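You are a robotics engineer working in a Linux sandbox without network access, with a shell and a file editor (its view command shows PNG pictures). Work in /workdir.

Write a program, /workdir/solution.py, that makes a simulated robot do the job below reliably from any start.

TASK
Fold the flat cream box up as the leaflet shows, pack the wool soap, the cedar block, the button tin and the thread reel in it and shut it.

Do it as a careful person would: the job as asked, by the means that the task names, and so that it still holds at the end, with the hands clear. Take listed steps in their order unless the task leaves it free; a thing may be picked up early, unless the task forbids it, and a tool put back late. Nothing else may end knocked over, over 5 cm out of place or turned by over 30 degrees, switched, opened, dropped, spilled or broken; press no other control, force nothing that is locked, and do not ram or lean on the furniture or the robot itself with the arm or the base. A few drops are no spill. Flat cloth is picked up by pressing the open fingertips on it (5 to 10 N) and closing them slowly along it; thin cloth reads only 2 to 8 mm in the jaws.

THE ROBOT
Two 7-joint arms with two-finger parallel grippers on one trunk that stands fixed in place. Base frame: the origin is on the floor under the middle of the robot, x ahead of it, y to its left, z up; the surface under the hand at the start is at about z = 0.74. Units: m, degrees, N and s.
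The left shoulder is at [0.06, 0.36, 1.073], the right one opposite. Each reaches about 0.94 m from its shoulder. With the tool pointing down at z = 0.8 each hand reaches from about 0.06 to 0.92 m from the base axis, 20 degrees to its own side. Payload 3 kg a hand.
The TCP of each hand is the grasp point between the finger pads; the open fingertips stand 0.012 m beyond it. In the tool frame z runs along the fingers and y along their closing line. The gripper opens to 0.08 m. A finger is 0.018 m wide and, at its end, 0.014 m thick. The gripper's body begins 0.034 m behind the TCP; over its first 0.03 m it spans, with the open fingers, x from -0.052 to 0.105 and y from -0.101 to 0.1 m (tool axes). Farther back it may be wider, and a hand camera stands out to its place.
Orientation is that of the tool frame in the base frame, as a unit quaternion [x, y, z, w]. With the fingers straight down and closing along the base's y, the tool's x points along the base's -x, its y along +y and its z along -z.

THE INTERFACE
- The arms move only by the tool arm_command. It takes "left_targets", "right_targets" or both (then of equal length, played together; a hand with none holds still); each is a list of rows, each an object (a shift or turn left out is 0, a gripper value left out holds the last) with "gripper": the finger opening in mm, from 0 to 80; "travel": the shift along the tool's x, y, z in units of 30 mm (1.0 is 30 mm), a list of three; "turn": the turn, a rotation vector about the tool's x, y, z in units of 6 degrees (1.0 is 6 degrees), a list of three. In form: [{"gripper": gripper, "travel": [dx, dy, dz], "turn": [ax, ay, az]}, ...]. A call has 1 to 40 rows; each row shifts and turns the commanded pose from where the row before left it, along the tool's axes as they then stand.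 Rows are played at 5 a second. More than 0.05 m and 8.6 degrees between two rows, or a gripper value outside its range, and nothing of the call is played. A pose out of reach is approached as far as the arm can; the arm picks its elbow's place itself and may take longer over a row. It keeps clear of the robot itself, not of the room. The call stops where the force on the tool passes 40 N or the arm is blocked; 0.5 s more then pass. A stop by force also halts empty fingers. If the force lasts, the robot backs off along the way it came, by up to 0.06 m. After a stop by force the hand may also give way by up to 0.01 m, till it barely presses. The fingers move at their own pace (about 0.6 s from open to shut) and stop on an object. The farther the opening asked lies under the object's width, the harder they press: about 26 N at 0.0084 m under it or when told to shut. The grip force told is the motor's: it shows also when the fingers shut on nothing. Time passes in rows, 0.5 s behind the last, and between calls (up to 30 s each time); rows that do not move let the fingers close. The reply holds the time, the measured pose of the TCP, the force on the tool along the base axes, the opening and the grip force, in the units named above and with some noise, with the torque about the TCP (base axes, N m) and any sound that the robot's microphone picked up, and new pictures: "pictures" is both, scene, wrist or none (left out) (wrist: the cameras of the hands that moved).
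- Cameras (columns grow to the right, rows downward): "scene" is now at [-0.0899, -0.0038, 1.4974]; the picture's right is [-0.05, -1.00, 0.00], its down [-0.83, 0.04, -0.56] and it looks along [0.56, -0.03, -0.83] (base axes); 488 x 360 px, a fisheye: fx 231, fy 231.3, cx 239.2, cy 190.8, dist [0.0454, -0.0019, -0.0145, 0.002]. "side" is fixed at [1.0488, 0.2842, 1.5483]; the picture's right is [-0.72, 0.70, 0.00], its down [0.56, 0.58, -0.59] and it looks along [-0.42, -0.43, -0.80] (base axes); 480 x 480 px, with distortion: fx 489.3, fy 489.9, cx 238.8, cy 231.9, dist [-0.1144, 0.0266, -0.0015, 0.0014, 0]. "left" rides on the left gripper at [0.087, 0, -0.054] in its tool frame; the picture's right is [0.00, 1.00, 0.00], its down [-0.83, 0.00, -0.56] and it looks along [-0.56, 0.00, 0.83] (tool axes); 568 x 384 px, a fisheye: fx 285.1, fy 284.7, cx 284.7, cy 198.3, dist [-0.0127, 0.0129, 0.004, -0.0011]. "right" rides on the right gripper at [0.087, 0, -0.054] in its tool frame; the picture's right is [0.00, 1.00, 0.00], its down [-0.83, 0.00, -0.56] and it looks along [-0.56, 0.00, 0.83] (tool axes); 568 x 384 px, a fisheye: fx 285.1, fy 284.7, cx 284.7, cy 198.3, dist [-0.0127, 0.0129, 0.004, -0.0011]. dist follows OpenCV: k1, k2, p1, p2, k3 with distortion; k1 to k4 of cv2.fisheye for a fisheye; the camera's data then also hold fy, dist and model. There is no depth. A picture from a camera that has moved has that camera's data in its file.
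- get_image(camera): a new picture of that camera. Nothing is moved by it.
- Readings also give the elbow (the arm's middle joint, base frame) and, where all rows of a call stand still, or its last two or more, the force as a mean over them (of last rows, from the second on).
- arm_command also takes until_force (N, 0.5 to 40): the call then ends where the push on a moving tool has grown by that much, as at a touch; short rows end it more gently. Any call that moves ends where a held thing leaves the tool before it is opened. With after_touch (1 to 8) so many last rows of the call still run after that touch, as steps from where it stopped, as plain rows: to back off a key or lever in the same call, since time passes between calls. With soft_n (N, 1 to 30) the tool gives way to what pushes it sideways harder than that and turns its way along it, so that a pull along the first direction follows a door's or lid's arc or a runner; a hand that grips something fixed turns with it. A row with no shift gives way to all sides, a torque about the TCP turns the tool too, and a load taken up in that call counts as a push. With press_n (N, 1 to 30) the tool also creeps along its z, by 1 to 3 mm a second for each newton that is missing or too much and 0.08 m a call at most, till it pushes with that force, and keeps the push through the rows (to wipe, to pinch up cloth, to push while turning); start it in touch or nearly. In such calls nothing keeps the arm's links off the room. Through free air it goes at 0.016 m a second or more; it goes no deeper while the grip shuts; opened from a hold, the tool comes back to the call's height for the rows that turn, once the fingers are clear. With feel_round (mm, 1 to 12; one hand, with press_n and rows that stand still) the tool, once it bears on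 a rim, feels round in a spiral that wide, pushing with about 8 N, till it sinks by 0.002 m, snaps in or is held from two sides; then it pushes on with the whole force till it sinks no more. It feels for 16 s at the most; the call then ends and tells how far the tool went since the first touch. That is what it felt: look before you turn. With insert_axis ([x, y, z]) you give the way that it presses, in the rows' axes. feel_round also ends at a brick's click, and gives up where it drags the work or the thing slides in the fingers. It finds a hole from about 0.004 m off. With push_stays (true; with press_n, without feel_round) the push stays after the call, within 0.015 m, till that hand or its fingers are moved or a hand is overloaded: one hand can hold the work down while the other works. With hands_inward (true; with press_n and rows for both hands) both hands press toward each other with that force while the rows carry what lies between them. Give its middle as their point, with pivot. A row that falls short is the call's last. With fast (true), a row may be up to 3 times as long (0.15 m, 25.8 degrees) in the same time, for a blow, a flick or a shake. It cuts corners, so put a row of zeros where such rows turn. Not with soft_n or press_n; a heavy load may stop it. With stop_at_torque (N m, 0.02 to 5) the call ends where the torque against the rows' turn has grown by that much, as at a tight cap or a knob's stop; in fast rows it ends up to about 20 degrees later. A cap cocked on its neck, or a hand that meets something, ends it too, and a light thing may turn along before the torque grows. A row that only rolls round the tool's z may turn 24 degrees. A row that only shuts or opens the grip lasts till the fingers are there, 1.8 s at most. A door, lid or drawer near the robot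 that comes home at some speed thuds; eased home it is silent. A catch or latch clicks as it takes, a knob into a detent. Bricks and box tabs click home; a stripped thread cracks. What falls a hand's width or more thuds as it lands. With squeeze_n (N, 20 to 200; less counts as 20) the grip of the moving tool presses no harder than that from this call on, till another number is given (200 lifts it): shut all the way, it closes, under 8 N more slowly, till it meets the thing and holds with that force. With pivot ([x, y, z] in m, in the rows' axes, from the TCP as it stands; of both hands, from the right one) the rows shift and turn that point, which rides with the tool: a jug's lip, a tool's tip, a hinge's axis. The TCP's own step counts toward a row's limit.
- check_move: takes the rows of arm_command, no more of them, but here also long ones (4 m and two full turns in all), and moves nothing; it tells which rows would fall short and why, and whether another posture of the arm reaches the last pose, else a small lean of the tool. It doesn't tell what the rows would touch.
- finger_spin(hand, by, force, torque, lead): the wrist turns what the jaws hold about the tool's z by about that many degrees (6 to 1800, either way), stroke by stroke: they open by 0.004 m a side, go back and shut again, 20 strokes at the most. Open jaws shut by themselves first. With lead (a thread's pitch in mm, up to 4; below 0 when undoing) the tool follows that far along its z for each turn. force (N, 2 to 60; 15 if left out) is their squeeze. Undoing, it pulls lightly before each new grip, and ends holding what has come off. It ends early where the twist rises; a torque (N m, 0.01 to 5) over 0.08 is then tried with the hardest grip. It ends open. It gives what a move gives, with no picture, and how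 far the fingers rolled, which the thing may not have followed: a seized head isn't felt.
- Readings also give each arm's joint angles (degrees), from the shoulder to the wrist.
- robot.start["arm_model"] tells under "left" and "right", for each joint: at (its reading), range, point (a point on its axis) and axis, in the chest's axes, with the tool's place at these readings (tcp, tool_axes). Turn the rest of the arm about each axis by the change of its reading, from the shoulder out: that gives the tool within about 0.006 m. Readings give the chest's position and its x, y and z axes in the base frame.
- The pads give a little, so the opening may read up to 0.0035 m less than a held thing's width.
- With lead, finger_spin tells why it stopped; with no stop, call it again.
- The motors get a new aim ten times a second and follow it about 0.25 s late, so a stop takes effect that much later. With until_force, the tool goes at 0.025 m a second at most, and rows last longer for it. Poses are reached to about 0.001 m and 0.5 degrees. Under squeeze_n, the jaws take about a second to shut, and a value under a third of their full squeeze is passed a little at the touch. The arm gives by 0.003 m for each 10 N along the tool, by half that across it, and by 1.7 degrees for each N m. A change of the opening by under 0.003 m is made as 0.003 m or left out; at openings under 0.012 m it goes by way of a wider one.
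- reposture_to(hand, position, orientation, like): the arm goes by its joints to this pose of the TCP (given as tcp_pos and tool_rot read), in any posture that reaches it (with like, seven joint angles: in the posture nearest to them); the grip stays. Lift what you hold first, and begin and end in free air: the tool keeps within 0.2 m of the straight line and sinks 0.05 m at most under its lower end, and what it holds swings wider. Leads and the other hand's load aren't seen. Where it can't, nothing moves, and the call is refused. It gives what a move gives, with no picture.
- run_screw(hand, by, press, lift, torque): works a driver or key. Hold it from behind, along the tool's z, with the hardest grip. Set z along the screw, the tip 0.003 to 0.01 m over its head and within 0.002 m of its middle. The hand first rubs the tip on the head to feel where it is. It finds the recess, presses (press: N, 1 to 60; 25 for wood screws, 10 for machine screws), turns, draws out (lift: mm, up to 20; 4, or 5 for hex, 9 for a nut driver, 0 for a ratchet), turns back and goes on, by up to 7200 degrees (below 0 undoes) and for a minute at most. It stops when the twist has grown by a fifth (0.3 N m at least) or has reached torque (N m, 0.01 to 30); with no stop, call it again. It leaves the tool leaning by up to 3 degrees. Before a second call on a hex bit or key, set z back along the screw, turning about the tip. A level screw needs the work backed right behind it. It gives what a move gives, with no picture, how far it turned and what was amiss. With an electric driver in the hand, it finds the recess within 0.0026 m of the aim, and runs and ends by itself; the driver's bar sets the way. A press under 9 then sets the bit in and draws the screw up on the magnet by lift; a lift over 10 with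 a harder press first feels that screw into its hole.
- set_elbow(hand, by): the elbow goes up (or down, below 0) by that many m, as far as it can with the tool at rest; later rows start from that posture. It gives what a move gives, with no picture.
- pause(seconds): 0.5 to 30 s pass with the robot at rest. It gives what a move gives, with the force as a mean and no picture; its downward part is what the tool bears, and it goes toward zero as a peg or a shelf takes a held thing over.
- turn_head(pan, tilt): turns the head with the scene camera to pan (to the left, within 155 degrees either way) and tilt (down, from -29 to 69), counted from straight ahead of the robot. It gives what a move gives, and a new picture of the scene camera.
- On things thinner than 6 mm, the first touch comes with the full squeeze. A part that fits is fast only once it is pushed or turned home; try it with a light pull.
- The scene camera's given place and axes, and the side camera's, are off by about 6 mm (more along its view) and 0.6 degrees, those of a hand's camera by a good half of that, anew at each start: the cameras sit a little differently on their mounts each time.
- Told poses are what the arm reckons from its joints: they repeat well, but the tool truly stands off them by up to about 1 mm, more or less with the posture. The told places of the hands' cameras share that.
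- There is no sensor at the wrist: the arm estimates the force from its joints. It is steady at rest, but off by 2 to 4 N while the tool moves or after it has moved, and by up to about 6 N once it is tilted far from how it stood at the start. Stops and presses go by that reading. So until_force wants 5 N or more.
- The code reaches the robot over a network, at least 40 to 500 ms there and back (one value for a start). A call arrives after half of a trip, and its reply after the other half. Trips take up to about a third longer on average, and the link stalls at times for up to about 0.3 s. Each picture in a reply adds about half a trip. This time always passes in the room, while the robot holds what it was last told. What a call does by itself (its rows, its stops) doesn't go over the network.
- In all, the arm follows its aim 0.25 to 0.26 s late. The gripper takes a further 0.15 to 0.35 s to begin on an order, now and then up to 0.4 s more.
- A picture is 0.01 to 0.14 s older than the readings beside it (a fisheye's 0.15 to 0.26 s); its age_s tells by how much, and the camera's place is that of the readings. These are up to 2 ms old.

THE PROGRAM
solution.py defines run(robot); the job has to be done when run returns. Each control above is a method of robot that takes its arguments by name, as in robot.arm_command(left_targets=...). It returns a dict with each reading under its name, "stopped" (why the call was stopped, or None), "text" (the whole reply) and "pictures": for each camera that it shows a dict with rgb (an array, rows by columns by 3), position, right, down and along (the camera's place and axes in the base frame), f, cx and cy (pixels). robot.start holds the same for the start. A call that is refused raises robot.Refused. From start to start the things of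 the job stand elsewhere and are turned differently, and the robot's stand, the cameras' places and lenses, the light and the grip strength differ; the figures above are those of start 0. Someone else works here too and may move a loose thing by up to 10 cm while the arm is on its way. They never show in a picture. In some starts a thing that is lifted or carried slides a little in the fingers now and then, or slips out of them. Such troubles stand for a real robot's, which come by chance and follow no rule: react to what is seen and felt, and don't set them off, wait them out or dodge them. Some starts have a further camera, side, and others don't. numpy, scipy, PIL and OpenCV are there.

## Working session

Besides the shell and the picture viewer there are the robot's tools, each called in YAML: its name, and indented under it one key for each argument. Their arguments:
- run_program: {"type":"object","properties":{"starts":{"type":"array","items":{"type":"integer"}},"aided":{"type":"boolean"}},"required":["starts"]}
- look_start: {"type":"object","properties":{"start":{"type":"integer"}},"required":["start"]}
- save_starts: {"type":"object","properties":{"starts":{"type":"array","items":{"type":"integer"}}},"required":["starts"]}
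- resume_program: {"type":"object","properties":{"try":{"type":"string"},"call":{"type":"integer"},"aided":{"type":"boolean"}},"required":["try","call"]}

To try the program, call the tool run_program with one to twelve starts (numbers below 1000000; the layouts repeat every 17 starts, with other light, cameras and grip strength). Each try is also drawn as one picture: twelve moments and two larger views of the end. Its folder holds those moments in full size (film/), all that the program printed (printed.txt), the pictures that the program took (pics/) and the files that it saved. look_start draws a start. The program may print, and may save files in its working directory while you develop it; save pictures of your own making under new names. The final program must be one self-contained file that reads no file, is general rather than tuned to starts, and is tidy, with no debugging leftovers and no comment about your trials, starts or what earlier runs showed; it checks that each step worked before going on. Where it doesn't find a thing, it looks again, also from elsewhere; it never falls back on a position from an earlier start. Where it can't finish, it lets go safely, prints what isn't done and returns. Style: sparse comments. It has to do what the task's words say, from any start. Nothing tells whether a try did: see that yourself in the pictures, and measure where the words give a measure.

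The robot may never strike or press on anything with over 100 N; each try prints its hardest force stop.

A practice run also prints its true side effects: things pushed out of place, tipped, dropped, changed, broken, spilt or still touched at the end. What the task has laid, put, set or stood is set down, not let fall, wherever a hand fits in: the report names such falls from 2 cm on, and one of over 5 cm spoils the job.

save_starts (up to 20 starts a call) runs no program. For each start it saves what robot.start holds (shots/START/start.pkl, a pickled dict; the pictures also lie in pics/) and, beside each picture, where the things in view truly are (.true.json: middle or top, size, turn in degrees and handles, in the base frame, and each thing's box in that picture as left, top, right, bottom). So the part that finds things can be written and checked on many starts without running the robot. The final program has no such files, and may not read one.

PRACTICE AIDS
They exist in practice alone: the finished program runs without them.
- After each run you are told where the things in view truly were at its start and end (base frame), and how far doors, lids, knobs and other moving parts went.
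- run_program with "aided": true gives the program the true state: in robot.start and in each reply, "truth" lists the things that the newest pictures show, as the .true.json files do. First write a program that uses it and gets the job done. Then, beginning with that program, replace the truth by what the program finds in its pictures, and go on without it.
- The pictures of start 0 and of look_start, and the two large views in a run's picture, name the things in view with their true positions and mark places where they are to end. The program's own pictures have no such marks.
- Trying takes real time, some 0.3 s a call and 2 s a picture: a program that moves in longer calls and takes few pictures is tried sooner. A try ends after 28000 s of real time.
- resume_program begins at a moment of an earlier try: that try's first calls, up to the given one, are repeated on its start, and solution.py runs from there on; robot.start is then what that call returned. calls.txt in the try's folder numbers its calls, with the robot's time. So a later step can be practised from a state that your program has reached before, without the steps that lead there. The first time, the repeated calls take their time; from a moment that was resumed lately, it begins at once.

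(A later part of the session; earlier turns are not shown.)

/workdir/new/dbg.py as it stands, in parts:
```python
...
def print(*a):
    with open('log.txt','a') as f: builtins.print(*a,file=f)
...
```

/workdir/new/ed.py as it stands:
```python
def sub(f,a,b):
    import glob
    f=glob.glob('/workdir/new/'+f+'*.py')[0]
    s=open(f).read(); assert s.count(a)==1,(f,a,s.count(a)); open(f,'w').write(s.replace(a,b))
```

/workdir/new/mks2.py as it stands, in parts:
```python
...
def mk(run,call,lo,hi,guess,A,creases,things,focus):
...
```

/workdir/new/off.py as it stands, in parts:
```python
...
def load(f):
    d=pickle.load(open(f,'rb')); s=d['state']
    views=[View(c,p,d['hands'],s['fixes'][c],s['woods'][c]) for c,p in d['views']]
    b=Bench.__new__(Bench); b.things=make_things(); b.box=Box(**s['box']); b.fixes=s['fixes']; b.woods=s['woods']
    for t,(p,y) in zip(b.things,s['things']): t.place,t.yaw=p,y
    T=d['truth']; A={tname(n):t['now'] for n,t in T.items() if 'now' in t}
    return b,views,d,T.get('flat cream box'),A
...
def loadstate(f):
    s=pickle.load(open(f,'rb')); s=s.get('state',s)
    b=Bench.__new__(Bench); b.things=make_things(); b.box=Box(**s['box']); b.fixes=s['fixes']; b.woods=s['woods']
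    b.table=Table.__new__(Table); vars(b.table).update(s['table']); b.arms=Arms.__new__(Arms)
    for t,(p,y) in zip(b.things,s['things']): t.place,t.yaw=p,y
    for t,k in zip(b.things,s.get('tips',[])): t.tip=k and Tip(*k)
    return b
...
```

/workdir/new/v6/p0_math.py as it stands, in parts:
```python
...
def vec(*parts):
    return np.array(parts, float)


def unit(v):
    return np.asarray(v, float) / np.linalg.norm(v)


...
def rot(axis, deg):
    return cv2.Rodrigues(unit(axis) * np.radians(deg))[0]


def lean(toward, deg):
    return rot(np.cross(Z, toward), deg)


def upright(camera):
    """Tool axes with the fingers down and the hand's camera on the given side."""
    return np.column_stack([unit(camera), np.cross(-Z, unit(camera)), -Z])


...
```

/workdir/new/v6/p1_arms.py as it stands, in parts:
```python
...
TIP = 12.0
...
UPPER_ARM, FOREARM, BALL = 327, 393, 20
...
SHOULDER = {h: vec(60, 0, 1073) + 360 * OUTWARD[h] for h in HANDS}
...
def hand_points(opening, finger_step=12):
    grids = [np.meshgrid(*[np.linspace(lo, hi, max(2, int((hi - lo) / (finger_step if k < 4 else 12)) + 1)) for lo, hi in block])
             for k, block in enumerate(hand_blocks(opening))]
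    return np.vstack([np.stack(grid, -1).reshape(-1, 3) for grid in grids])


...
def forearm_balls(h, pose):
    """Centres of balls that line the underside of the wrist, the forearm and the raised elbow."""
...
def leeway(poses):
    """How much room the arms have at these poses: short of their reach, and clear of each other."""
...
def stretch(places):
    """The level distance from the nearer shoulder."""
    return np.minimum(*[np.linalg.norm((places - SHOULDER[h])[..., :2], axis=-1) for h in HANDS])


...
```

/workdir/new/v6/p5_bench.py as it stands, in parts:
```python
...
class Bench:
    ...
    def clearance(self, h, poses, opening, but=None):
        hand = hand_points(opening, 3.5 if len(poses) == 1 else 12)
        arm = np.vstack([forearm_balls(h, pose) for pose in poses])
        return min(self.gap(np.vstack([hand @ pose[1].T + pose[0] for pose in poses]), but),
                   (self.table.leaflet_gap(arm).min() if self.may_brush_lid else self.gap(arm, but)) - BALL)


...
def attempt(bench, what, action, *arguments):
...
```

```bash
cd /workdir; ls runs/187_start158/pics | grep png | tr '\n' ' '; echo; awk '{print $1,$2,$4,$5,$6}' runs/187_start158/calls.txt | sed -n 330,420p | tr '\n' ';'; cat new/dbg.py | head -80; cat new/mks2.py
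```

```text
000_left.png 000_right.png 000_scene.png 000_side.png 006_scene.png 007_scene.png 008_left.png 009_right.png 014_left.png 015_right.png 024_left.png 025_right.png 030_left.png 031_right.png 038_left.png 039_right.png 045_left.png 046_right.png 050_left.png 062_left.png 069_left.png 070_right.png 082_left.png 083_right.png 093_left.png 094_right.png 104_left.png 105_right.png 108_left.png 109_right.png 137_left.png 138_right.png 166_left.png 167_right.png 191_left.png 192_right.png 219_left.png 220_right.png 223_left.png 224_right.png 245_left.png 246_right.png 294_left.png 295_right.png 299_left.png 300_right.png 321_left.png 322_right.png 343_left.png 344_right.png 368_left.png 369_right.png 397_left.png 398_right.png 404_left.png 419_left.png 420_right.png 424_scene.png 425_scene.png 426_left.png 427_right.png 441_left.png 442_right.png 473_left.png 474_right.png 480_right.png 491_right.png 498_left.png 499_right.png 503_left.png 504_right.png 508_left.png 509_right.png 513_left.png 514_right.png 518_left.png 519_right.png 523_left.png 524_right.png 529_left.png 530_right.png 534_left.png 535_right.png 539_left.png 540_right.png 544_left.png 545_right.png 549_left.png 550_right.png 554_left.png 555_right.png 559_left.png 560_right.png 564_left.png 565_right.png 570_left.png 571_right.png 575_left.png 576_right.png 580_left.png 581_right.png 585_left.png 586_right.png 590_left.png 591_right.png 595_left.png 596_right.png 600_left.png 601_right.png 605_left.png 606_right.png 610_left.png 611_right.png 616_left.png 617_right.png 
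330 587.0 arm_command  ;331 588.5 arm_command  ;332 590.1 arm_command  ;333 591.9 arm_command  ;334 593.1 arm_command  ;335 595.8 arm_command  ;336 597.1 arm_command  ;337 598.4 arm_command  ;338 599.3 arm_command  ;339 601.8 arm_command  ;340 602.9 arm_command  ;341 605.6 arm_command  ;342 608.9 arm_command  ;343 610.1 pause  ;344 612.2 arm_command  ;345 613.0 arm_command  ;346 614.9 arm_command  ;347 616.7 arm_command  ;348 618.5 arm_command  ;349 620.0 arm_command  ;350 621.4 reposture_to  ;351 621.6 get_image  ;352 621.9 get_image  ;353 624.8 arm_command  ;354 626.5 arm_command  ;355 627.8 arm_command  ;356 629.8 arm_command  ;357 631.8 arm_command  ;358 632.0 get_image  ;359 633.6 arm_command  ;360 636.1 arm_command  ;361 637.6 arm_command  ;362 638.9 arm_command  ;363 640.9 arm_command  ;364 642.2 arm_command  ;365 643.5 arm_command  ;366 645.8 arm_command  ;367 647.2 arm_command  ;368 649.2 arm_command  ;369 650.7 arm_command  ;370 652.0 arm_command  ;371 653.3 reposture_to  ;372 653.5 get_image  ;373 653.8 get_image  ;374 656.4 arm_command  ;375 657.9 arm_command  ;376 659.8 reposture_to  ;377 661.0 turn_head  ;378 661.3 get_image  ;379 661.6 get_image  ;380 661.9 get_image  ;381 669.0 arm_command  ;382 670.9 arm_command  ;383 671.7 arm_command  ;384 673.5 arm_command  ;385 674.4 arm_command  ;386 676.1 arm_command  ;387 677.1 arm_command  ;388 678.9 arm_command  ;389 679.8 arm_command  ;390 681.6 arm_command  ;391 682.5 arm_command  ;392 687.3 arm_command  ;393 688.8 arm_command  ;394 689.0 get_image  ;395 689.3 get_image  ;396 690.8 arm_command  ;397 691.9 arm_command  ;398 693.0 arm_command  ;399 693.9 arm_command  ;400 694.9 arm_command  ;401 695.8 arm_command  ;402 698.5 arm_command  ;403 700.0 arm_command  ;404 701.5 arm_command  ;405 703.7 arm_command  ;406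 705.2 arm_command  ;407 707.2 arm_command  ;408 709.9 arm_command  ;409 712.0 arm_command  ;410 716.7 arm_command  ;411 732.4 pause  ;412 734.6 arm_command  ;413 736.3 arm_command  ;414 737.8 arm_command  ;415 738.7 arm_command  ;416 740.2 arm_command  ;417 742.4 arm_command  ;418 743.8 arm_command  ;419 744.8 arm_command  ;420 746.0 arm_command  ;import pickle, builtins, time, traceback, base64, os
np.set_printoptions(precision=1, suppress=True, linewidth=200)
def print(*a):
    with open('log.txt','a') as f: builtins.print(*a,file=f)
class Spy:
    def __init__(s,r): s.r=r; s.start=r.start; s.Refused=r.Refused; s.n=0; s.T={}; s.clock=0; s.fresh={}
    def __getattr__(s,k):
        def f(**a):
            try: rep=getattr(s.r,k)(**a)
            except s.Refused as e: print('   REFUSED',s.n,k,str(e)[:150]); raise
            if k in ('reposture_to','set_elbow'): builtins.print(s.n+1,'%.0f'%rep['clock'],k,a['hand'],rep[a['hand']+'_elbow'],rep[a['hand']+'_joint angles'],file=open('trace.txt','a'))
            s.n+=1; s.clock=rep.get('clock',s.clock)
            if k!='get_image' and k!='check_move': s.fresh={}
            for t in rep.get('truth') or []:
                o=s.T.get(t['name'])
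                if o and 'cream box' not in t['name'] and t['name'] not in ('wool soap','cedar block','button tin','thread reel') and np.linalg.norm(vec(*t['centre'])-o['centre'])>0.0025: print('   MOVED',s.n,t['name'],o['centre'],t['centre'])
            if rep.get('stopped') and 'until_force' in a: builtins.print(s.n,'TOUCH',rep['stopped'][:140],file=open('trace.txt','a'))
            for t in rep.get('truth') or []: s.T[t['name']]=t; s.fresh[t['name']]=t
            if rep.get('stopped') and ('until_force' not in a or 'held' in rep['stopped']): print('   STOP',s.n,rep['stopped'][:110])
            for l in rep['text'].split('\n'):
                if 'out of reach' in l and k!='set_elbow' or l.startswith('heard'): print('   NOTE',s.n,l[:160])
            return rep
        return f
def short(n): return n.replace('right ','R').replace('left ','L').replace('front ear','fe').replace('back ear','be').replace(' wall','')
def tname(n): return n[15:].replace('lid wing','wing').replace('lid flap','flap').replace('wall top','rim')
def state(b):
    d=dict(model=b.arms.model,focus=b.focus,fixes=b.fixes,woods=b.woods,box=vars(b.box),table=b.table and {k:(np.minimum(v,255).astype(np.uint8) if k=='free' else v) for k,v in vars(b.table).items()},things=[(t.place,t.yaw) for t in b.things],tips=[t.tip and tuple(t.tip) for t in b.things])
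    return d
def restore(b,d):
    b.fixes,b.woods=d['fixes'],d['woods']; b.box=Box(**d['box']); b.table=Table.__new__(Table); vars(b.table).update(d['table'])
    for t,(p,y) in zip(b.things,d['things']): t.place,t.yaw=p,y
    for t,k in zip(b.things,d.get('tips',[])): t.tip=k and Tip(*k)
def mark(b,tag):
    print('##',tag,'call',b.robot.n,'t',b.robot.clock,*(['table near %.0f left %.0f foot %.0f'%(b.table.near,b.table.left,b.table.foot(600))] if tag=='survey' else [])); pickle.dump(state(b),open('state_%d.pkl'%b.robot.n,'wb'))
_look=Bench.look; _measure=Bench.measure
def measure(s,views,guess,creases):
    box=_measure(s,views,guess,creases); T=s.robot.fresh; t=T.get('flat cream box')
    pickle.dump(dict(views=[(v.camera,v.picture) for v in views],hands=[s.arms.pose(h)+(s.arms.opening(h),) for h in HANDS],state=state(s),creases=creases,truth=T),open('look_%03d.pkl'%s.robot.n,'wb'))
    msg='  look %d ag=%.2f at %s %.1f'%(s.robot.n,agreement(views,box,s.solids()),box.origin,box.yaw)
    A={tname(n):t['now'] for n,t in T.items() if 'now' in t}
    if t: msg+=' err %s %.1f'%(box.origin[:2]-1000*vec(*t['centre'][:2]),wrap(box.yaw-t['yaw']))
    for n,a in box.angles.items():
        if n in creases or abs(a-A.get(n,a))>3.5: msg+=' %s=%.0f'%(short(n),a)+('(%.0f)'%A[n] if n in A else '')
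    print(msg); return box
Bench.measure=measure
_carry=carry
def carry(bench,thing,goal,yaw,grasp,way):
    p=thing.place.copy(); _carry(bench,thing,goal,yaw,grasp,way); t=bench.robot.fresh.get(thing.name)
    print('  carry',bench.robot.n,thing.name,grasp.hand,'turn',grasp.turn,'tilt',grasp.tilt,'lift %.0f'%(way[0][0][2]-757),len(way),p[:2],'->',goal[:2],'off',(thing.place-goal)[:2],'err',t and ((thing.place-1000*vec(*t['centre']))[:2],round(wrap(thing.yaw-t['yaw'],180)*(not thing.round)),t['tilt']))
_inspect=Bench.inspect
def inspect(s,thing):
    _inspect(s,thing); t=s.robot.T.get(thing.name)
    print('  INSPECT',s.robot.n,thing.name,s.box.local(thing.place)[:2].round(),'%.0f'%wrap(thing.yaw-s.box.yaw,180),thing.tip and vec(*thing.tip).round(),t and 'e%s z%.0f tilt %d'%((thing.place-1000*vec(*t['centre']))[:2].round(),1000*t['centre'][2]-740,t['tilt']))
    pickle.dump(state(s),open('state_%d.pkl'%s.robot.n,'wb'))
Bench.inspect=inspect
_ft=Thing.fit_tipped
def ft(t,views,near,solids):
    r=_ft(t,views,near,solids); b=BENCH[0]
    pickle.dump(dict(views=[(v.camera,v.picture,v.hands) for v in views],state=state(b),near=near,name=t.name,truth=b.robot.T.get(t.name),r=r[:2]),open('tip_%03d.pkl'%b.robot.n,'wb')); return r
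Thing.fit_tipped=ft

def drive(robot,stages,saved=None,n=0,first=None,last=None):
    r=Spy(robot)
    if saved:
        import zlib
        d=pickle.loads(zlib.decompress(base64.b64decode(saved))); r.n=n; r.start=dict(r.pause(seconds=0.5),arm_model=d['model'])
    b=BENCH[0]=Bench(r)
    if saved: restore(b,d); b.focus=d['focus']
    names=[f.__name__ for f in stages]
    try:
        for f in stages[names.index(first) if first else 0:names.index(last)+1 if last else None]:
            f(b); mark(b,f.__name__)
        if not last: b.fly(IDLE); print('ALL DONE')
    except Exception: print(traceback.format_exc().split("\n")[-2], [f.name for f in traceback.extract_tb(__import__("sys").exc_info()[2])])
    return b
_play=Arms.play; SPLIT=[0]; BENCH=[None]; PICS=[None]
def trace(a,paths,tag=''):
    b=BENCH[0]; import sys; f=sys._getframe(2); names=[]
    while f and len(names)<2:
        if f.f_code.co_name not in ('go','both','play','glide','<dictcomp>','<listcomp>'): names.append(f.f_code.co_name)
from off import *
def mk(run,call,lo,hi,guess,A,creases,things,focus):
    box0,fixes=calib(run); print('calib',box0.origin,box0.yaw,fixes)
    N=[x for x in picnums(run) if x[0]>0][1:]
    views,_=picviews(run,N[0][0],N[2][0],fixes)
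    woods={v.camera:wood_tone(v,box0) for v in views}
    table=Table(views[0],box0,distance_from(paint(box0.corners()))<10)
    box=Box((*guess[:2],box0.origin[2]),guess[2]).but(angles=A)
    views,_=picviews(run,lo,hi,fixes)
    for v in views: v.wood[:]=woods[v.camera]
    b=Bench.__new__(Bench); b.things=make_things(); best=None
    for g in scan_place(views,box):
        f=b.measure(views,g,creases); a=agreement(views,f)
        if not best or a>best[0]: best=a,f
    f=best[1]; print(best[0],f.origin,f.yaw,{k:round(v) for k,v in f.angles.items()})
    model=pickle.load(open('/workdir/shots/0/start.pkl','rb'))['arm_model']
    d=dict(model=model,focus=focus,fixes=fixes,woods=woods,box=vars(f),table={k:(np.minimum(v,255).astype(np.uint8) if k=='free' else v) for k,v in vars(table).items()},things=[(vec(x,y,f.origin[2]),w) for x,y,w in things],tips=[None]*4)
    pickle.dump(d,open(f'/workdir/runs/{run}/state_{call}.pkl','wb'))
```

```bash
cd /workdir; python3 - <<'E'
from PIL import Image
import json
d='runs/187_start158/pics/'
n=['397_left','404_left','419_left','426_left']
im=Image.new('RGB',(568*2,384*2))
for i,k in enumerate(n):
    im.paste(Image.open(d+k+'.png'),(568*(i%2),384*(i//2)))
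    j=json.load(open(d+k+'.json')); print(k,{a:j[a] for a in j if a in('position','along')})
im.save('/tmp/a.png')
E
cat new/off.py; cat new/p1*.py
```

```text
397_left {'position': [0.5793, 0.0889, 0.9791], 'along': [-0.0152, -0.5634, -0.8261]}
404_left {'position': [0.865, 0.0918, 0.9179], 'along': [0.0637, -0.0158, -0.9978]}
419_left {'position': [0.5833, 0.1981, 0.9785], 'along': [-0.02, -0.5634, -0.826]}
426_left {'position': [0.5893, 0.3158, 1.1442], 'along': [-0.0006, -0.5609, -0.8279]}
import glob,pickle,sys
src=''.join(open(f).read() for f in sorted(glob.glob('/workdir/new/p[0-9]_*.py')))
exec(src)
np.set_printoptions(precision=1,suppress=True,linewidth=200)
def tname(n): return n[15:].replace('lid wing','wing').replace('lid flap','flap').replace('wall top','rim')
def load(f):
    d=pickle.load(open(f,'rb')); s=d['state']
    views=[View(c,p,d['hands'],s['fixes'][c],s['woods'][c]) for c,p in d['views']]
    b=Bench.__new__(Bench); b.things=make_things(); b.box=Box(**s['box']); b.fixes=s['fixes']; b.woods=s['woods']
    for t,(p,y) in zip(b.things,s['things']): t.place,t.yaw=p,y
    T=d['truth']; A={tname(n):t['now'] for n,t in T.items() if 'now' in t}
    return b,views,d,T.get('flat cream box'),A
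def draw(views,box,name,scale=2):
    from PIL import Image
    out=[]
    for v in views:
        im=cv2.resize(v.picture['rgb'],None,fx=scale,fy=scale,interpolation=cv2.INTER_CUBIC)
        o=Outline(v,box,3); ag=o.agreement()
        for p,a in zip(v.project(o.points),ag): cv2.circle(im,tuple(int(round((c+0.5)*scale-0.5)) for c in p),1,(0,255,0) if a>0.5 else (255,0,0),-1)
        out.append(im[:, 110*scale:460*scale])
    Image.fromarray(np.hstack(out)).save(name)
def picviews(run,lo,hi,fixes=None):
    import json
    from PIL import Image
    fixes=fixes or {c:np.zeros(6) for c in CAMERAS}; woods={c:np.zeros(3) for c in CAMERAS}; P=[]
    for f in sorted(glob.glob(f'/workdir/runs/{run}/pics/*.png')):
        n,c=f.split('/')[-1][:-4].split('_')
        if lo<=int(n)<=hi and c!='side':
            p=json.load(open(f[:-3]+'json')); p['rgb']=np.array(Image.open(f).convert('RGB')); P.append((int(n),c,p))
    def hand(p):
        R=vec(p['right'],p['down'],p['along']).T@vec((0,1,0),(-0.8264,0,-0.5631),CAMERA_AXIS); return 1000*vec(*p['position'])-R@CAMERA_PLACE,R,80
    return [View(c,p,[hand(min((q for q in P if q[1]==h),key=lambda q:abs(q[0]-n))[2]) for h in HANDS],fixes[c],woods[c]) for n,c,p in P],fixes
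def loadstate(f):
    s=pickle.load(open(f,'rb')); s=s.get('state',s)
    b=Bench.__new__(Bench); b.things=make_things(); b.box=Box(**s['box']); b.fixes=s['fixes']; b.woods=s['woods']
    b.table=Table.__new__(Table); vars(b.table).update(s['table']); b.arms=Arms.__new__(Arms)
    for t,(p,y) in zip(b.things,s['things']): t.place,t.yaw=p,y
    for t,k in zip(b.things,s.get('tips',[])): t.tip=k and Tip(*k)
    return b
def picnums(run): return [(int(f.split('/')[-1][:3]),f.split('_')[-1][:-4]) for f in sorted(glob.glob(f'/workdir/runs/{run}/pics/*.png'))]
def calib(run):
    N=[x for x in picnums(run) if x[0]>0][1:]
    k=3
    while k<13 and N[k][1]=='left' and N[k+1]==(N[k][0]+1,'right'): k+=2
    views,fixes=picviews(run,N[0][0],N[k-1][0]); box=None
    for guess in box_guesses(views[0],Box((620,-20,740),180),range(0,360,3)):
        for view in views[1:3]:
            b=fit_box([view],box_guesses(view,guess,[guess.yaw],40)[0],PLACE_DOUBT,WIDE_FIT)
            if box is None and agreement([view],b)>0.55: box=b
    for view in views[:3]: view.fix[:3]=view.told@(box.origin-box_guesses(view,box,[box.yaw],40)[0].origin)
    box=fit_box(views[:3],box,{**PLACE_DOUBT,**MOUNT_DOUBT},WIDE_FIT)
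    return fit_box(views,box,{'z':1.5,**PLACE_DOUBT,**MOUNT_DOUBT},WIDE_FIT),fixes
# ---------------------------------------------------------------- arms

TIP = 12.0
FINGER = 12.8
UPPER_ARM, FOREARM, BALL = 327, 393, 20
JOINT_STIFFNESS = vec(4500, 4500, 3500, 3500, 2000, 2000, 2000)
CAMERA_PLACE = vec(87, 0, -54)
SHOULDER = {h: vec(60, 0, 1073) + 360 * OUTWARD[h] for h in HANDS}
IDLE = {h: (vec(600, 0, 1100) + 350 * OUTWARD[h], upright(OUTWARD[h])) for h in HANDS}
IDLE_JOINTS = vec(-6, -3, 7, 117, 0, 66, -89)
ELBOW_ROOM = {'left': 110, 'right': 12}  # beyond the shoulder; on the right are the leaflet and a wall


def hand_blocks(opening):
    """The hand as blocks in its tool frame: (block, axis, low or high)."""
    a = opening / 2
    return vec((-9, 9, a, a + 12, -6, 12), (-10.5, 10.5, a + 4, a + 26, -34, -6),
               (-9, 9, -a - 12, -a, -6, 12), (-10.5, 10.5, -a - 26, -a - 4, -34, -6),
               (-21, 21, -100, 100, -55, -34), (-31, 31, -104, 104, -100, -55), (-52, -28, -17, 17, -83, -45),
               (-42, 42, -42, 42, -290, -107), (-30, 30, -95, 95, -160, -107),
               (25, 75, -6, 6, -95, -68), (66, 109, -17, 17, -92, -50)).reshape(-1, 3, 2)


def hand_points(opening, finger_step=12):
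    grids = [np.meshgrid(*[np.linspace(lo, hi, max(2, int((hi - lo) / (finger_step if k < 4 else 12)) + 1)) for lo, hi in block])
             for k, block in enumerate(hand_blocks(opening))]
    return np.vstack([np.stack(grid, -1).reshape(-1, 3) for grid in grids])


def hand_gap(a, b):
    """Distance between two hands, each given as (position, rotation, opening)."""
    gaps = []
    for one, other in ((a, b), (b, a)):
        points = (hand_points(one[2]) @ one[1].T + one[0] - other[0]) @ other[1]
        blocks = hand_blocks(other[2])
        d = np.maximum(blocks[None, :, :, 0] - points[:, None], points[:, None] - blocks[None, :, :, 1])
        gaps.append((np.linalg.norm(np.maximum(d, 0), axis=2) + np.minimum(d.max(2), 0)).min())
    return min(gaps)


def wrist_of(h, pose):
    """The top of the hand's axis, and the wrist joint beside it."""
    along = pose[1][:, 2]
    top = pose[0] - 207 * along
    arm = SHOULDER[h] - top
    return top, top + 88 * unit(arm - arm @ along * along)


def forearm_balls(h, pose):
    """Centres of balls that line the underside of the wrist, the forearm and the raised elbow."""
    top, wrist = wrist_of(h, pose)
    span, back = np.linalg.norm(SHOULDER[h] - wrist), unit(SHOULDER[h] - wrist)
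    inward, along = unit(np.cross(Z, back)) * OUTWARD[h][1], (FOREARM ** 2 - UPPER_ARM ** 2 + span ** 2) / (2 * span)
    elbow = wrist + along * back + np.sqrt(max(FOREARM ** 2 - along ** 2, 0)) * Z
    forearm = [wrist + s * (back + 0.25 * Z) for s in range(-25, 130, 25)]
    return ([middle + aside * inward - 40 * Z for aside in range(-65, 66, 26) for middle in [top] + forearm]
            + [middle + 103 * inward - 30 * Z for middle in forearm[:5]] + [elbow - 100 * inward - 67 * Z])


def leeway(poses):
    """How much room the arms have at these poses: short of their reach, and clear of each other."""
    wrists = {h: wrist_of(h, pose) for h, pose in poses.items()}
    room = []
    for h, (top, wrist) in wrists.items():
        room.append(712 - np.linalg.norm(SHOULDER[h] - wrist))
        for other in set(poses) - {h}:
            arm, apart = (SHOULDER[h] - top)[:2], (wrists[other][0] - top)[:2]
            room.append(np.linalg.norm(apart - np.clip(apart @ arm / (arm @ arm), 0, 1) * arm) - 160)
    return min(room)


def stretch(places):
    """The level distance from the nearer shoulder."""
    return np.minimum(*[np.linalg.norm((places - SHOULDER[h])[..., :2], axis=-1) for h in HANDS])


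def bearing(h, R):
    """How far the hand is turned from having its camera outward, away from the robot being negative."""
    camera = R[:, 0]
    return np.degrees(np.arctan2(-camera[0], OUTWARD[h] @ camera))


class Arms:
    """Plays paths of base-frame poses and keeps track of what was commanded."""

    def __init__(self, robot):
        self.robot = robot
        self.reply, self.clicks, self.cramped = robot.start, 0, False
        self.model = robot.start['arm_model']
        self.aim = {h: self.pose(h) for h in HANDS}

    def pose(self, h):
        return (1000 * vec(*self.reply[h + '_tcp_pos']), Rotation.from_quat(self.reply[h + '_tool_rot']).as_matrix())

    def opening(self, h):
        return 1000 * self.reply[h + '_opening']

    def force(self, h):
        return vec(*self.reply[h + '_force'])

    def elbow(self, h):
        return 1000 * vec(*self.reply[h + '_elbow']) - SHOULDER[h]

    def lag(self, h):
        return self.pose(h)[0] - self.aim[h][0]

    def rows(self, h, poses):
        (p, R), rows = self.aim[h], []
        for q, Q, *opening in poses:
            rows.append({'travel': (R.T @ (q - p) / 30).tolist(),
                         'turn': (np.degrees(Rotation.from_matrix(R.T @ Q).as_rotvec()) / 6).tolist()})
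            if opening:
                rows[-1]['gripper'] = float(np.clip(opening[0], 0, 80))
            p, R = q, Q
        return rows

    def path(self, h, way, step=40, start=None):
        """Rows through the way's poses; wide turns go round by the side that the wrist allows."""
        poses, a = [], start or self.aim[h]
        for b in way:
            turns = bearing(h, a[1]), bearing(h, b[1])
            if np.ptp(turns) > 150:
                middle = (a[0] + b[0]) / 2, upright(rot(Z, np.mean(turns) * OUTWARD[h][1]) @ OUTWARD[h])
                poses += line(a, middle, step)
                a = middle
            poses += line(a, b, step)
            a = b
        return poses

    def paired(self, paths):
        """The paths at one length, and that length, provided that the hands keep clear of each other."""
        n = max(map(len, paths.values()))
        paths = {h: poses + [poses[-1][:2]] * (n - len(poses)) for h, poses in paths.items()}
        opening = {h: self.opening(h) for h in HANDS}
        for i in range(n):
            now = {h: paths[h][i] if h in paths else self.pose(h) for h in HANDS}
            opening.update({h: now[h][2] for h in HANDS if len(now[h]) > 2})
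            if (n - 1 - i) % 2 == 0 and np.linalg.norm(now['left'][0] - now['right'][0]) < 260:
                if hand_gap(*[now[h][:2] + (opening[h],) for h in HANDS]) < -1:
                    raise Failed('the hands would meet')
        return paths, n

    def play(self, paths, carrying=False, jolted=False, **options):
        """Plays both hands' rows together; tells whether it ended at a touch.

        After one jolt to a hand that only holds the card, that hand presses again and the other goes on.
        """
        (paths, n), done = self.paired(paths), 0
        holding = {h: self.aim[h] for h in HANDS if h not in paths and self.force(h)[2] > 6 and not jolted}
        while done < n:
            part = {h: poses[done:done + 40] for h, poses in paths.items()}
            self.reply = self.robot.arm_command(**{h + '_targets': self.rows(h, part[h]) for h in part}, **options)
            self.clicks += self.reply['text'].count('click')
            stop = self.reply['stopped']
            if not stop and 'out of reach' not in self.reply['text']:
                self.aim.update({h: part[h][-1][:2] for h in part})
                done += 40
                continue
            self.aim.update({h: self.pose(h) for h in (HANDS if stop else part)})
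            if not stop:
                raise OutOfReach('a pose is out of reach')
            if 'until_force' in options:
                return True
            row = re.search(r'row (\d+)', stop)
            if row and 'force' in stop and any(h + ' hand' in stop for h in holding):
                jolted = True
                self.both({h: [pose] for h, pose in holding.items()}, step=3, jolted=True)
            elif carrying or not row or 'held thing' not in stop:
                raise Failed(stop)
            done += int(row.group(1))
            if done < n:
                rest = {h: line(self.aim[h], poses[done], 10) + poses[done + 1:] for h, poses in paths.items()}
                return self.play(rest, carrying, jolted, **options)
        return False

    def go(self, h, *way, step=40, grip=None, **options):
        poses = self.path(h, way, step)
        if grip is not None:
            poses[0] = poses[0][:2] + (grip,)
        return self.play({h: poses}, **options)

    def both(self, ways, step=40, **options):
        return self.play({h: self.path(h, way, step) for h, way in ways.items()}, **options)

    def glide(self, ways, step=40):
        """Goes through free air in short legs, and between them raises an elbow that has swung out too far."""
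        paths, n = self.paired({h: self.path(h, way, step) for h, way in ways.items()})
        leaning = max(np.linalg.norm(poses[-1][1][:, 2] - self.aim[h][1][:, 2]) for h, poses in paths.items())
        for leg in np.array_split(range(n), min(n, int(max(n / 5, np.degrees(leaning) / 8)) + 1)):
            with contextlib.suppress(OutOfReach) if leg[-1] < n - 1 else contextlib.nullcontext():
                self.both({h: [poses[k] for k in leg] for h, poses in paths.items()}, 1.1 * step)
            for h in paths:
                if self.elbow(h) @ OUTWARD[h] > ELBOW_ROOM[h] or h == 'right' and self.elbow(h)[2] < 110:
                    self.reply = self.robot.set_elbow(hand=h, by=0.05)
        self.aim.update({h: (self.pose(h)[0], self.aim[h][1]) for h in paths})  # drops what adds up over many rows

    def wait(self, seconds):
        self.reply = self.robot.pause(seconds=seconds)

    def jacobian(self, h):
        model, R, t, axes, points = self.model[h], np.eye(3), np.zeros(3), [], []
        for axis, point, turn in zip(model['axis'], model['point'], vec(*self.reply[h + '_joint angles']) - model['at']):
            axes.append(R @ axis)
            points.append(R @ point + t)
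            S = rot(axes[-1], turn)
            R, t = S @ R, S @ (t - points[-1]) + points[-1]
        tcp = R @ model['tcp'] + t
        return np.array([np.r_[np.cross(a, tcp - p), a] for a, p in zip(axes, points)]).T

    def reposture(self, h, pose, like):
        with contextlib.suppress(self.robot.Refused):
            self.reply = self.robot.reposture_to(hand=h, position=(pose[0] / 1000).tolist(), like=like.tolist(),
                                                 orientation=Rotation.from_matrix(pose[1]).as_quat().tolist())
            self.aim[h] = self.pose(h) if self.reply['stopped'] else pose

    def wound_up(self):
        """A shoulder or wrist that has been straight may come out of it bent over backward, and soon meet its stops."""
        joints = {h: self.reply[h + '_joint angles'] for h in HANDS}
        return [h for h, q in joints.items() if abs(q[0] - q[2]) > 150 or abs(q[4]) > 130 or q[5] < 0]

    def unwind(self):
        for h in HANDS if self.cramped else self.wound_up():
            self.reposture(h, IDLE[h], IDLE_JOINTS)
        self.cramped = False

    def spread_elbows(self):
        """Sets the elbows a little outward, which turns the bulky wrists away from each other."""
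        for h, out in OUTWARD.items():
            along, elbow, J = unit(wrist_of(h, self.pose(h))[1] - SHOULDER[h]), self.elbow(h), self.jacobian(h)
            aside, idle = unit(np.cross(Z, along)) * out[1], np.linalg.svd(J)[2][-1]
            shift = np.clip(ELBOW_ROOM[h] - 40 - elbow @ (out - aside), 0, 55) - elbow @ aside
            if abs(shift) > 22:
                rate = np.radians(np.cross(J[3:, :3] @ idle[:3], elbow)) @ aside
                self.reposture(h, self.aim[h], self.reply[h + '_joint angles'] + idle * np.clip(shift / rate, -50, 50))

    def loaded(self, h, pose, force):
        """The pose to command so that the tool stands at pose while force acts on it."""
        (p, R), J = pose[:2], self.jacobian(h)
        give = J @ (J[:3].T @ force / JOINT_STIFFNESS)
        flex = R @ (vec(0.15, 0.15, 0.3) * (R.T @ force))
        return (p - 1000 * give[:3] - flex, cv2.Rodrigues(-give[3:])[0] @ R) + tuple(pose[2:])
```

View /tmp/a.png

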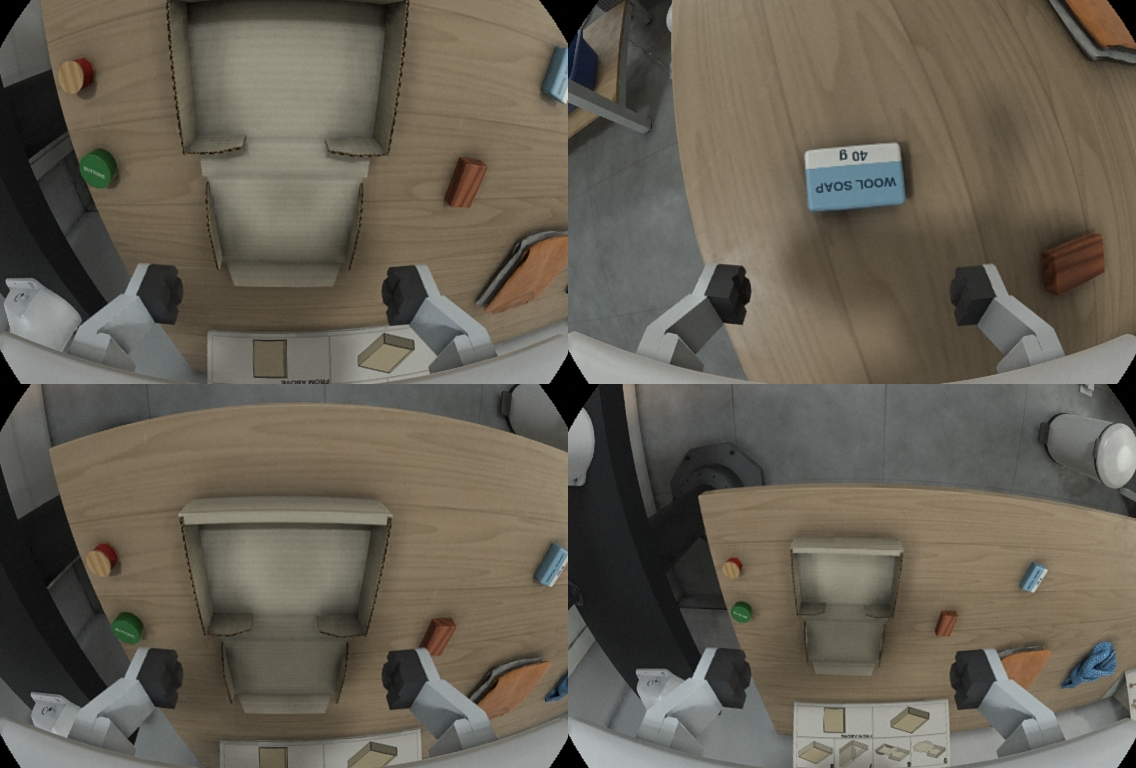

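```bash
cd /workdir/new; cat p0*.py | sed -n 14,84p; cat > o22.py <<'E'
from mks2 import *
A={'left side':89,'right side':89,'left front ear':89,'right front ear':89,'left back ear':88,'right back ear':88,'front wall':89,'rim':80,'inner wall':98,'left wing':96,'right wing':95,'flap':45,'back wall':2}
mk('187_start158',380,419,420,(581,53,178),A,['back wall','flap'],[(941,54,76),(776,-58,86),(377,-31,0),(384,72,0)],40)
b=loadstate('/workdir/runs/187_start158/state_380.pkl'); thing=b.things[0]; bench=b
print(stretch(thing.place))
axes, half, options = rot(Z, thing.yaw), thing.size / 2, []
for h, turn, tilt, inset,roll in itertools.product(['left'], (-90,-75,-60,-50,-40, -30, -20, 0.1, 20, 30, 40,50,60,75,90), (-10,-20,-30,-38, -46, -52,-58), (6,),(10,20,30,40)):
    back, finger = unit((SHOULDER[h] - thing.place) * (1, 1, 0)), np.sign(turn)
    camera = rot(Z, turn) @ -back
    spot = axes @ (np.clip(back @ axes * (1 if thing.round else 3), -1, 1) * (half - inset)) + thing.size * Z
    R = rot(camera, roll * finger) @ lean(camera, tilt) @ upright(camera)
    start = thing.place + spot - R @ vec(-8, 52 * finger, TIP), R
    end = start[0] - (stretch(thing.place) - 820) * X, R
    reach, room = leeway({h: start}), bench.clearance(h, [start, end], 80, thing)
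    options.append((round(min(reach,room),1),round(reach,1),round(room,1),turn,tilt,roll))
for o in sorted(options)[::-1][:14]: print(o)
print(sorted(options,key=lambda o:-o[1])[:5])
E
python3 o22.py; sed -n 1,238p p5*.py | grep -n -A28 "def gap"
```

```text
from scipy.optimize import differential_evolution
from scipy.spatial.transform import Rotation

X, Y, Z = np.eye(3)
HANDS = ('left', 'right')
OUTWARD = {'left': Y, 'right': -Y}


class Failed(Exception):
    """A step did not work; it may be tried again."""


class OutOfReach(Failed):
    pass


class Lost(Exception):
    """A thing is nowhere to be seen, so the job cannot be finished."""


@contextlib.contextmanager
def supposing(owner, **values):
    before = {name: getattr(owner, name) for name in values}
    vars(owner).update(values)
    try:
        yield
    finally:
        vars(owner).update(before)


def vec(*parts):
    return np.array(parts, float)


def unit(v):
    return np.asarray(v, float) / np.linalg.norm(v)


def cs(deg):
    return vec(np.cos(np.radians(deg)), np.sin(np.radians(deg)))


def wrap(deg, period=360):
    return (deg + period / 2) % period - period / 2


def rot(axis, deg):
    return cv2.Rodrigues(unit(axis) * np.radians(deg))[0]


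def lean(toward, deg):
    return rot(np.cross(Z, toward), deg)


def upright(camera):
    """Tool axes with the fingers down and the hand's camera on the given side."""
    return np.column_stack([unit(camera), np.cross(-Z, unit(camera)), -Z])


def up(pose, height):
    return pose[0] + height * Z, pose[1]


def line(a, b, step, swing=8):
    """Poses from a to b, at most step mm and swing degrees apart; b may bring an opening."""
    turn = Rotation.from_matrix(a[1].T @ b[1]).as_rotvec()
    n = max(1, int(np.ceil(max(np.linalg.norm(b[0] - a[0]) / step, np.degrees(np.linalg.norm(turn)) / swing))))
    return [(a[0] + (b[0] - a[0]) * k / n, a[1] @ cv2.Rodrigues(turn * k / n)[0]) + (tuple(b[2:]) if k == 1 else ())
            for k in range(1, n + 1)]


calib [610.1   7.8 740.1] 154.15574944644473 {'scene': array([ 3.1, -1.6,  2.3, -0.4,  0.1, -0.2]), 'left': array([ 0.7,  3.1,  1.8, -0.5,  0.2, -0.3]), 'right': array([ 0.7, -0.1,  5. , -0.1,  0.2, -0. ])}
207:    def gap(self, points, but=None):
208-        """The least gap from the points to the leaflet, the things and the raised parts of the box."""
209-        raised = [solid for solid, corners in zip(self.box.solids(), self.box.corners())
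210-                  if corners[:, 2].max() > self.box.origin[2] + 8]
211-        return min(self.table.leaflet_gap(points).min(), gap_to(raised + self.solids(but), points))
212-
213-    def clearance(self, h, poses, opening, but=None):
214-        hand = hand_points(opening, 3.5 if len(poses) == 1 else 12)
215-        arm = np.vstack([forearm_balls(h, pose) for pose in poses])
216-        return min(self.gap(np.vstack([hand @ pose[1].T + pose[0] for pose in poses]), but),
217-                   (self.table.leaflet_gap(arm).min() if self.may_brush_lid else self.gap(arm, but)) - BALL)
218-
219-
220-def ease_off(bench, let_go=False):
221-    """Takes the weight off the fingers before the hands go anywhere."""
222-    arms = bench.arms
223-    with contextlib.suppress(Failed, bench.robot.Refused):
224-        if let_go:
225-            arms.both({h: [arms.aim[h] + (arms.opening(h) + 16,)] for h in HANDS})
226-        arms.both({h: [(arms.pose(h)[0] + 4 * Z, arms.aim[h][1])] for h in HANDS})
227-
228-
229-def attempt(bench, what, action, *arguments):
230-    try:
231-        action(*arguments)
232-        ease_off(bench)
233-    except Failed as trouble:
234-        print('%s: %s' % (what, trouble))
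235-        bench.arms.cramped = isinstance(trouble, OutOfReach)Traceback (most recent call last):
  File "/workdir/new/o22.py", line 3, in <module>
    mk('187_start158',380,419,420,(581,53,178),A,['back wall','flap'],[(941,54,76),(776,-58,86),(377,-31,0),(384,72,0)],40)
    ~~^^^^^^^^^^^^^^^^^^^^^^^^^^^^^^^^^^^^^^^^^^^^^^^^^^^^^^^^^^^^^^^^^^^^^^^^^^^^^^^^^^^^^^^^^^^^^^^^^^^^^^^^^^^^^^^^^^^^^
  File "/workdir/new/mks2.py", line 13, in mk
    f=b.measure(views,g,creases); a=agreement(views,f)
  File "<string>", line 1124, in measure
  File "<string>", line 1117, in fitted
  File "<string>", line 1112, in scanned
AttributeError: 'list' object has no attribute 'items'
```

```bash
cd /workdir/new; sed -n 1,50p p2*.py; sed -i "s/\['back wall','flap'\]/{'flap':(36,60)}/" o22.py; python3 o22.py
```

```text
# ---------------------------------------------------------------- the box

CARD = 3.0
SIDE_X, SIDE_HEIGHT, EAR_Y = 81.4, 38.1, 63.2
FRONT_Y, FRONT_HEIGHT, RIM_WIDTH, INNER_HEIGHT = -66.6, 38.9, 6.9, 37.1
BACK_Y, BACK_HEIGHT, LID_LENGTH, FLAP_HEIGHT = 66.6, 39.0, 122.9, 30.7
WING_X, WING_HEIGHT = 76.9, 30.1
LID_Y = BACK_Y + BACK_HEIGHT
FLAP_Y = LID_Y + LID_LENGTH
RIM_Y = FRONT_Y - FRONT_HEIGHT
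INNER_Y = RIM_Y - RIM_WIDTH
SIDES = {1: 'right', -1: 'left'}
TRAY = {'front wall': 89.3, 'rim': 82, 'inner wall': 97, 'right front ear': 89.5, 'left front ear': 89.5}
SHUT = {'back wall': 87, 'lid': 93, 'flap': 87}
HALF_ROLLED = {'front wall': 48, 'rim': 55, 'inner wall': 20}
SPRUNG_OPEN = [{'back wall': 50, 'lid': lid, 'flap': 50} for lid in (30, 52)]


class Panel:
    """A convex piece of the flat blank, hinged to its parent at a distance along out."""

    def __init__(self, name, parent, out, distance, outline):
        self.name, self.parent, self.out = name, parent, out
        self.hinge, self.axis = distance * out + CARD / 2 * Z, np.cross(out, Z)
        corners = np.c_[np.array(outline, float), np.zeros(len(outline))]
        self.corners = corners if np.cross(corners[1] - corners[0], corners[2] - corners[1])[2] > 0 else corners[::-1]
        self.edges = list(zip(self.corners, np.roll(self.corners, -1, 0)))
        self.normals = np.array([unit(np.cross(b - a, Z)) for a, b in self.edges] + [Z, -Z])
        self.limits = np.r_[(self.normals[:-2] * self.corners).sum(1), CARD, 0]

    def joins(self, point):
        return abs((point - self.hinge) @ self.out) < 0.01 and (self.normals @ point < self.limits + 1).all()


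def make_panels():
    def whole(*half):
        return list(half) + [(-x, y) for x, y in half[::-1]]

    panels = [Panel('floor', None, Y, 0, whole((SIDE_X, FRONT_Y), (SIDE_X, BACK_Y))),
              Panel('front wall', 'floor', -Y, -FRONT_Y, whole((82.3, FRONT_Y), (82.3, RIM_Y))),
              Panel('rim', 'front wall', -Y, -RIM_Y, whole((78.3, RIM_Y), (78.3, INNER_Y))),
              Panel('inner wall', 'rim', -Y, -INNER_Y, whole((78.3, INNER_Y), (75, INNER_Y - INNER_HEIGHT))),
              Panel('back wall', 'floor', Y, BACK_Y, whole((81, BACK_Y), (81, LID_Y))),
              Panel('lid', 'back wall', Y, LID_Y, whole((WING_X, LID_Y), (WING_X, FLAP_Y))),
              Panel('flap', 'lid', Y, FLAP_Y, whole((71.7, FLAP_Y), (60, FLAP_Y + FLAP_HEIGHT)))]
    top, tip, edge = SIDE_X + SIDE_HEIGHT, WING_X + WING_HEIGHT, INNER_Y - INNER_HEIGHT
    for s, side in SIDES.items():
        panels.append(Panel(side + ' tab', 'inner wall', -Y, -edge,
                            vec((26.5, edge), (28.5, edge - 3), (60, edge - 3), (62, edge)) * (s, 1)))
        panels.append(Panel(side + ' side', 'floor', s * X, SIDE_X,
calib [610.1   7.8 740.1] 154.15574944644473 {'scene': array([ 3.1, -1.6,  2.3, -0.4,  0.1, -0.2]), 'left': array([ 0.7,  3.1,  1.8, -0.5,  0.2, -0.3]), 'right': array([ 0.7, -0.1,  5. , -0.1,  0.2, -0. ])}
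0.7086236575035506 [580.1  52.9 740.1] 178.37559528130885 {'front wall': 89, 'rim': 80, 'inner wall': 98, 'back wall': 2, 'lid': 0, 'flap': 27, 'right tab': 0, 'right side': 89, 'right back ear': 88, 'right front ear': 89, 'right wing': 95, 'left tab': 0, 'left side': 89, 'left back ear': 88, 'left front ear': 89, 'left wing': 96}
932.6290795380552
(np.float64(-5.7), np.float64(-5.7), np.float64(14.2), 30, -58, 10)
(np.float64(-5.7), np.float64(-5.7), np.float64(9.6), -30, -58, 10)
(np.float64(-8.2), np.float64(-8.2), np.float64(-1.7), -20, -58, 10)
(np.float64(-8.6), np.float64(-8.6), np.float64(3.1), 20, -58, 10)
(np.float64(-8.9), np.float64(-8.9), np.float64(11.8), -20, -58, 20)
(np.float64(-9.0), np.float64(-9.0), np.float64(16.7), 20, -58, 20)
(np.float64(-9.9), np.float64(-9.9), np.float64(23.8), 30, -52, 10)
(np.float64(-10.0), np.float64(-10.0), np.float64(20.8), -30, -52, 10)
(np.float64(-10.0), np.float64(-10.0), np.float64(15.6), 40, -58, 10)
(np.float64(-10.6), np.float64(-10.6), np.float64(17.7), -40, -58, 10)
(np.float64(-10.7), np.float64(-10.7), np.float64(17.9), 30, -58, 20)
(np.float64(-10.9), np.float64(-10.9), np.float64(6.3), -20, -52, 10)
(np.float64(-11.0), np.float64(-11.0), np.float64(19.8), -30, -58, 20)
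(np.float64(-11.2), np.float64(-11.2), np.float64(11.4), 20, -52, 10)
[(np.float64(-5.7), np.float64(-5.7), np.float64(9.6), -30, -58, 10), (np.float64(-5.7), np.float64(-5.7), np.float64(14.2), 30, -58, 10), (np.float64(-8.2), np.float64(-8.2), np.float64(-1.7), -20, -58, 10), (np.float64(-8.6), np.float64(-8.6), np.float64(3.1), 20, -58, 10), (np.float64(-8.9), np.float64(-8.9), np.float64(11.8), -20, -58, 20)]
```

```bash
cd /workdir/new; cat > o23.py <<'E'
from off import *
b=loadstate('/workdir/runs/187_start158/state_380.pkl'); thing=b.things[0]; bench=b
axes, half, options = rot(Z, thing.yaw), thing.size / 2, []
for h, turn, tilt, inset,roll in itertools.product(['left'], (-60,-50,-40, -30, -20, 20, 30, 40,50,60), (-52,-58,-64,-70,-76),(9,),(5,10,20)):
    back, finger = unit((SHOULDER[h] - thing.place) * (1, 1, 0)), np.sign(turn)
    camera = rot(Z, turn) @ -back
    spot = axes @ (np.clip(back @ axes * (1 if thing.round else 3), -1, 1) * (half - inset)) + thing.size * Z
    R = rot(camera, roll * finger) @ lean(camera, tilt) @ upright(camera)
    start = thing.place + spot - R @ vec(-8, 52 * finger, TIP), R
    end = start[0] - (stretch(thing.place) - 820) * X, R
    reach, room = leeway({h: start}), bench.clearance(h, [start, end], 80, thing)
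    low=min((hand_points(80)@R.T+start[0])[:,2].min(), np.array(forearm_balls(h,start))[:,2].min()-BALL)-740
    options.append((float(round(min(reach,room,low),1)),round(float(reach),1),round(float(room),1),round(float(low)),turn,tilt,roll))
for o in sorted(options)[::-1][:16]: print(o)
E
python3 o23.py
```

```text
(-3.8, -3.8, -2.9, 0, 30, -70, 5)
(-4.0, -4.0, 0.9, 4, -30, -70, 10)
(-4.0, -4.0, -0.7, 4, 30, -70, 10)
(-4.2, -3.7, -4.2, 0, -30, -70, 5)
(-4.4, -4.1, -0.3, -4, -30, -76, 20)
(-5.0, -5.0, -1.3, 8, -30, -64, 5)
(-5.1, -5.1, 2.8, 8, 30, -64, 5)
(-5.5, -5.5, 1.0, 0, 40, -70, 5)
(-5.8, -5.8, 6.0, 11, 30, -64, 10)
(-5.8, -5.8, 5.9, 11, -30, -64, 10)
(-5.9, -5.9, -0.7, 0, -40, -70, 5)
(-6.0, -3.1, -6.0, -3, -30, -76, 10)
(-6.0, -6.0, 3.5, 3, 30, -70, 20)
(-6.1, -6.1, 5.8, 3, -30, -70, 20)
(-6.8, -6.8, 7.2, 8, 40, -64, 5)
(-7.1, -7.1, 5.0, 15, -30, -58, 5)
```

```bash
cd /workdir/new; python3 - <<'E'
from ed import sub
sub('p6', "(-38, -46, -52), (16, 12, 9)):", "(-38, -46, -52, -58, -64), (16, 12, 9, 6)):")
E
sed -n 80,140p dbg.py; cat > extra.py <<'E'
def soap(bench):
    t=bench.things[0]; bench.box.angles['flap']=45
    for k in range(2):
        PICS[0]=['left'] if k==0 else None
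        attempt(bench,'soap',bring_near,bench,t); print('TRUE',bench.robot.T[t.name])
STAGES=[soap]
E
./bld 187_start158 380 soap soap
```

```text
        if f.f_code.co_name not in ('go','both','play','glide','<dictcomp>','<listcomp>'): names.append(f.f_code.co_name)
        f=f.f_back
    s='%d %.0f %s '%(a.robot.n,a.robot.clock,'<'.join(names))
    for h in HANDS:
        p,R=a.pose(h); F=a.force(h)@b.box.axes
        if h in paths: s+=' %s%s lag%s F%s g%.0f'%(h[0].upper(),b.box.local(p+R[:,2]*12),a.lag(h)@b.box.axes,F.round(),a.opening(h))
        elif np.linalg.norm(F)>8: s+=' %s F%s'%(h[0],F.round())
        if np.linalg.norm(F)>9 and p[2]>850: print('   AIRFORCE',a.robot.n,names,h,p,a.force(h),a.reply[h+'_elbow'])
    s+=' o%.1f'%max(np.degrees(np.linalg.norm(cv2.Rodrigues(a.pose(h)[1].T@a.aim[h][1])[0])) for h in paths)+' l%.0f e%.0f'%(1000*a.reply['left_elbow'][1],1000*a.reply['right_elbow'][1])
    s+=' j'+' '.join(str(np.round(a.reply[h+'_joint angles'][4:6]).astype(int)) for h in paths)
    if PICS[0]:
        for c in PICS[0]: a.robot.get_image(camera=c)
        T=a.robot.fresh; t=T.get('flat cream box')
        if t: s+=' | %s %.0f'%(b.box.local(1000*vec(*t['centre']))[:2],wrap(t['yaw']-b.box.yaw))
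        s+=' '+' '.join('%s=%.0f'%(short(tname(n)),t['now']) for n,t in sorted(T.items()) if 'now' in t and abs(t['now']-b.box.angles[tname(n)])>2.5)
        A={tname(n):t['now'] for n,t in T.items() if 'now' in t}
        if A.get('lid',0)>40 and 'flap' in A and 'back wall' in A: s+=' TIP%s'%lid_point(A['back wall'],A['lid'],121,A['flap'],30.7)
    with open('trace.txt','a') as f: builtins.print(re.sub(r'\.(?=[ \]])','',re.sub(r'(?<=[ \[]) +','',s)).replace('-0 ','0 '),file=f)
def play(a,paths,carrying=False,jolted=False,**o):
    n=max(map(len,paths.values())); k=SPLIT[0] if SPLIT[0] and 'until_force' not in o and min(p[-1][0][2] for p in paths.values())<830 else n
    paths={h:p+[p[-1][:2]]*(n-len(p)) for h,p in paths.items()}
    for i in range(0,n,k):
        try: r=_play(a,{h:p[i:i+k] for h,p in paths.items()},carrying,jolted,**o)
        finally: trace(a,paths)
    return r
Arms.play=play
_drag=drag
def drag(bench,thing):
    p=thing.place; h,s,e=plan_drag(bench,thing); _drag(bench,thing); print('  DRAG',bench.robot.n,h,p,e[0]-s[0],'->',thing.place,bench.robot.T[thing.name]['centre'])
```

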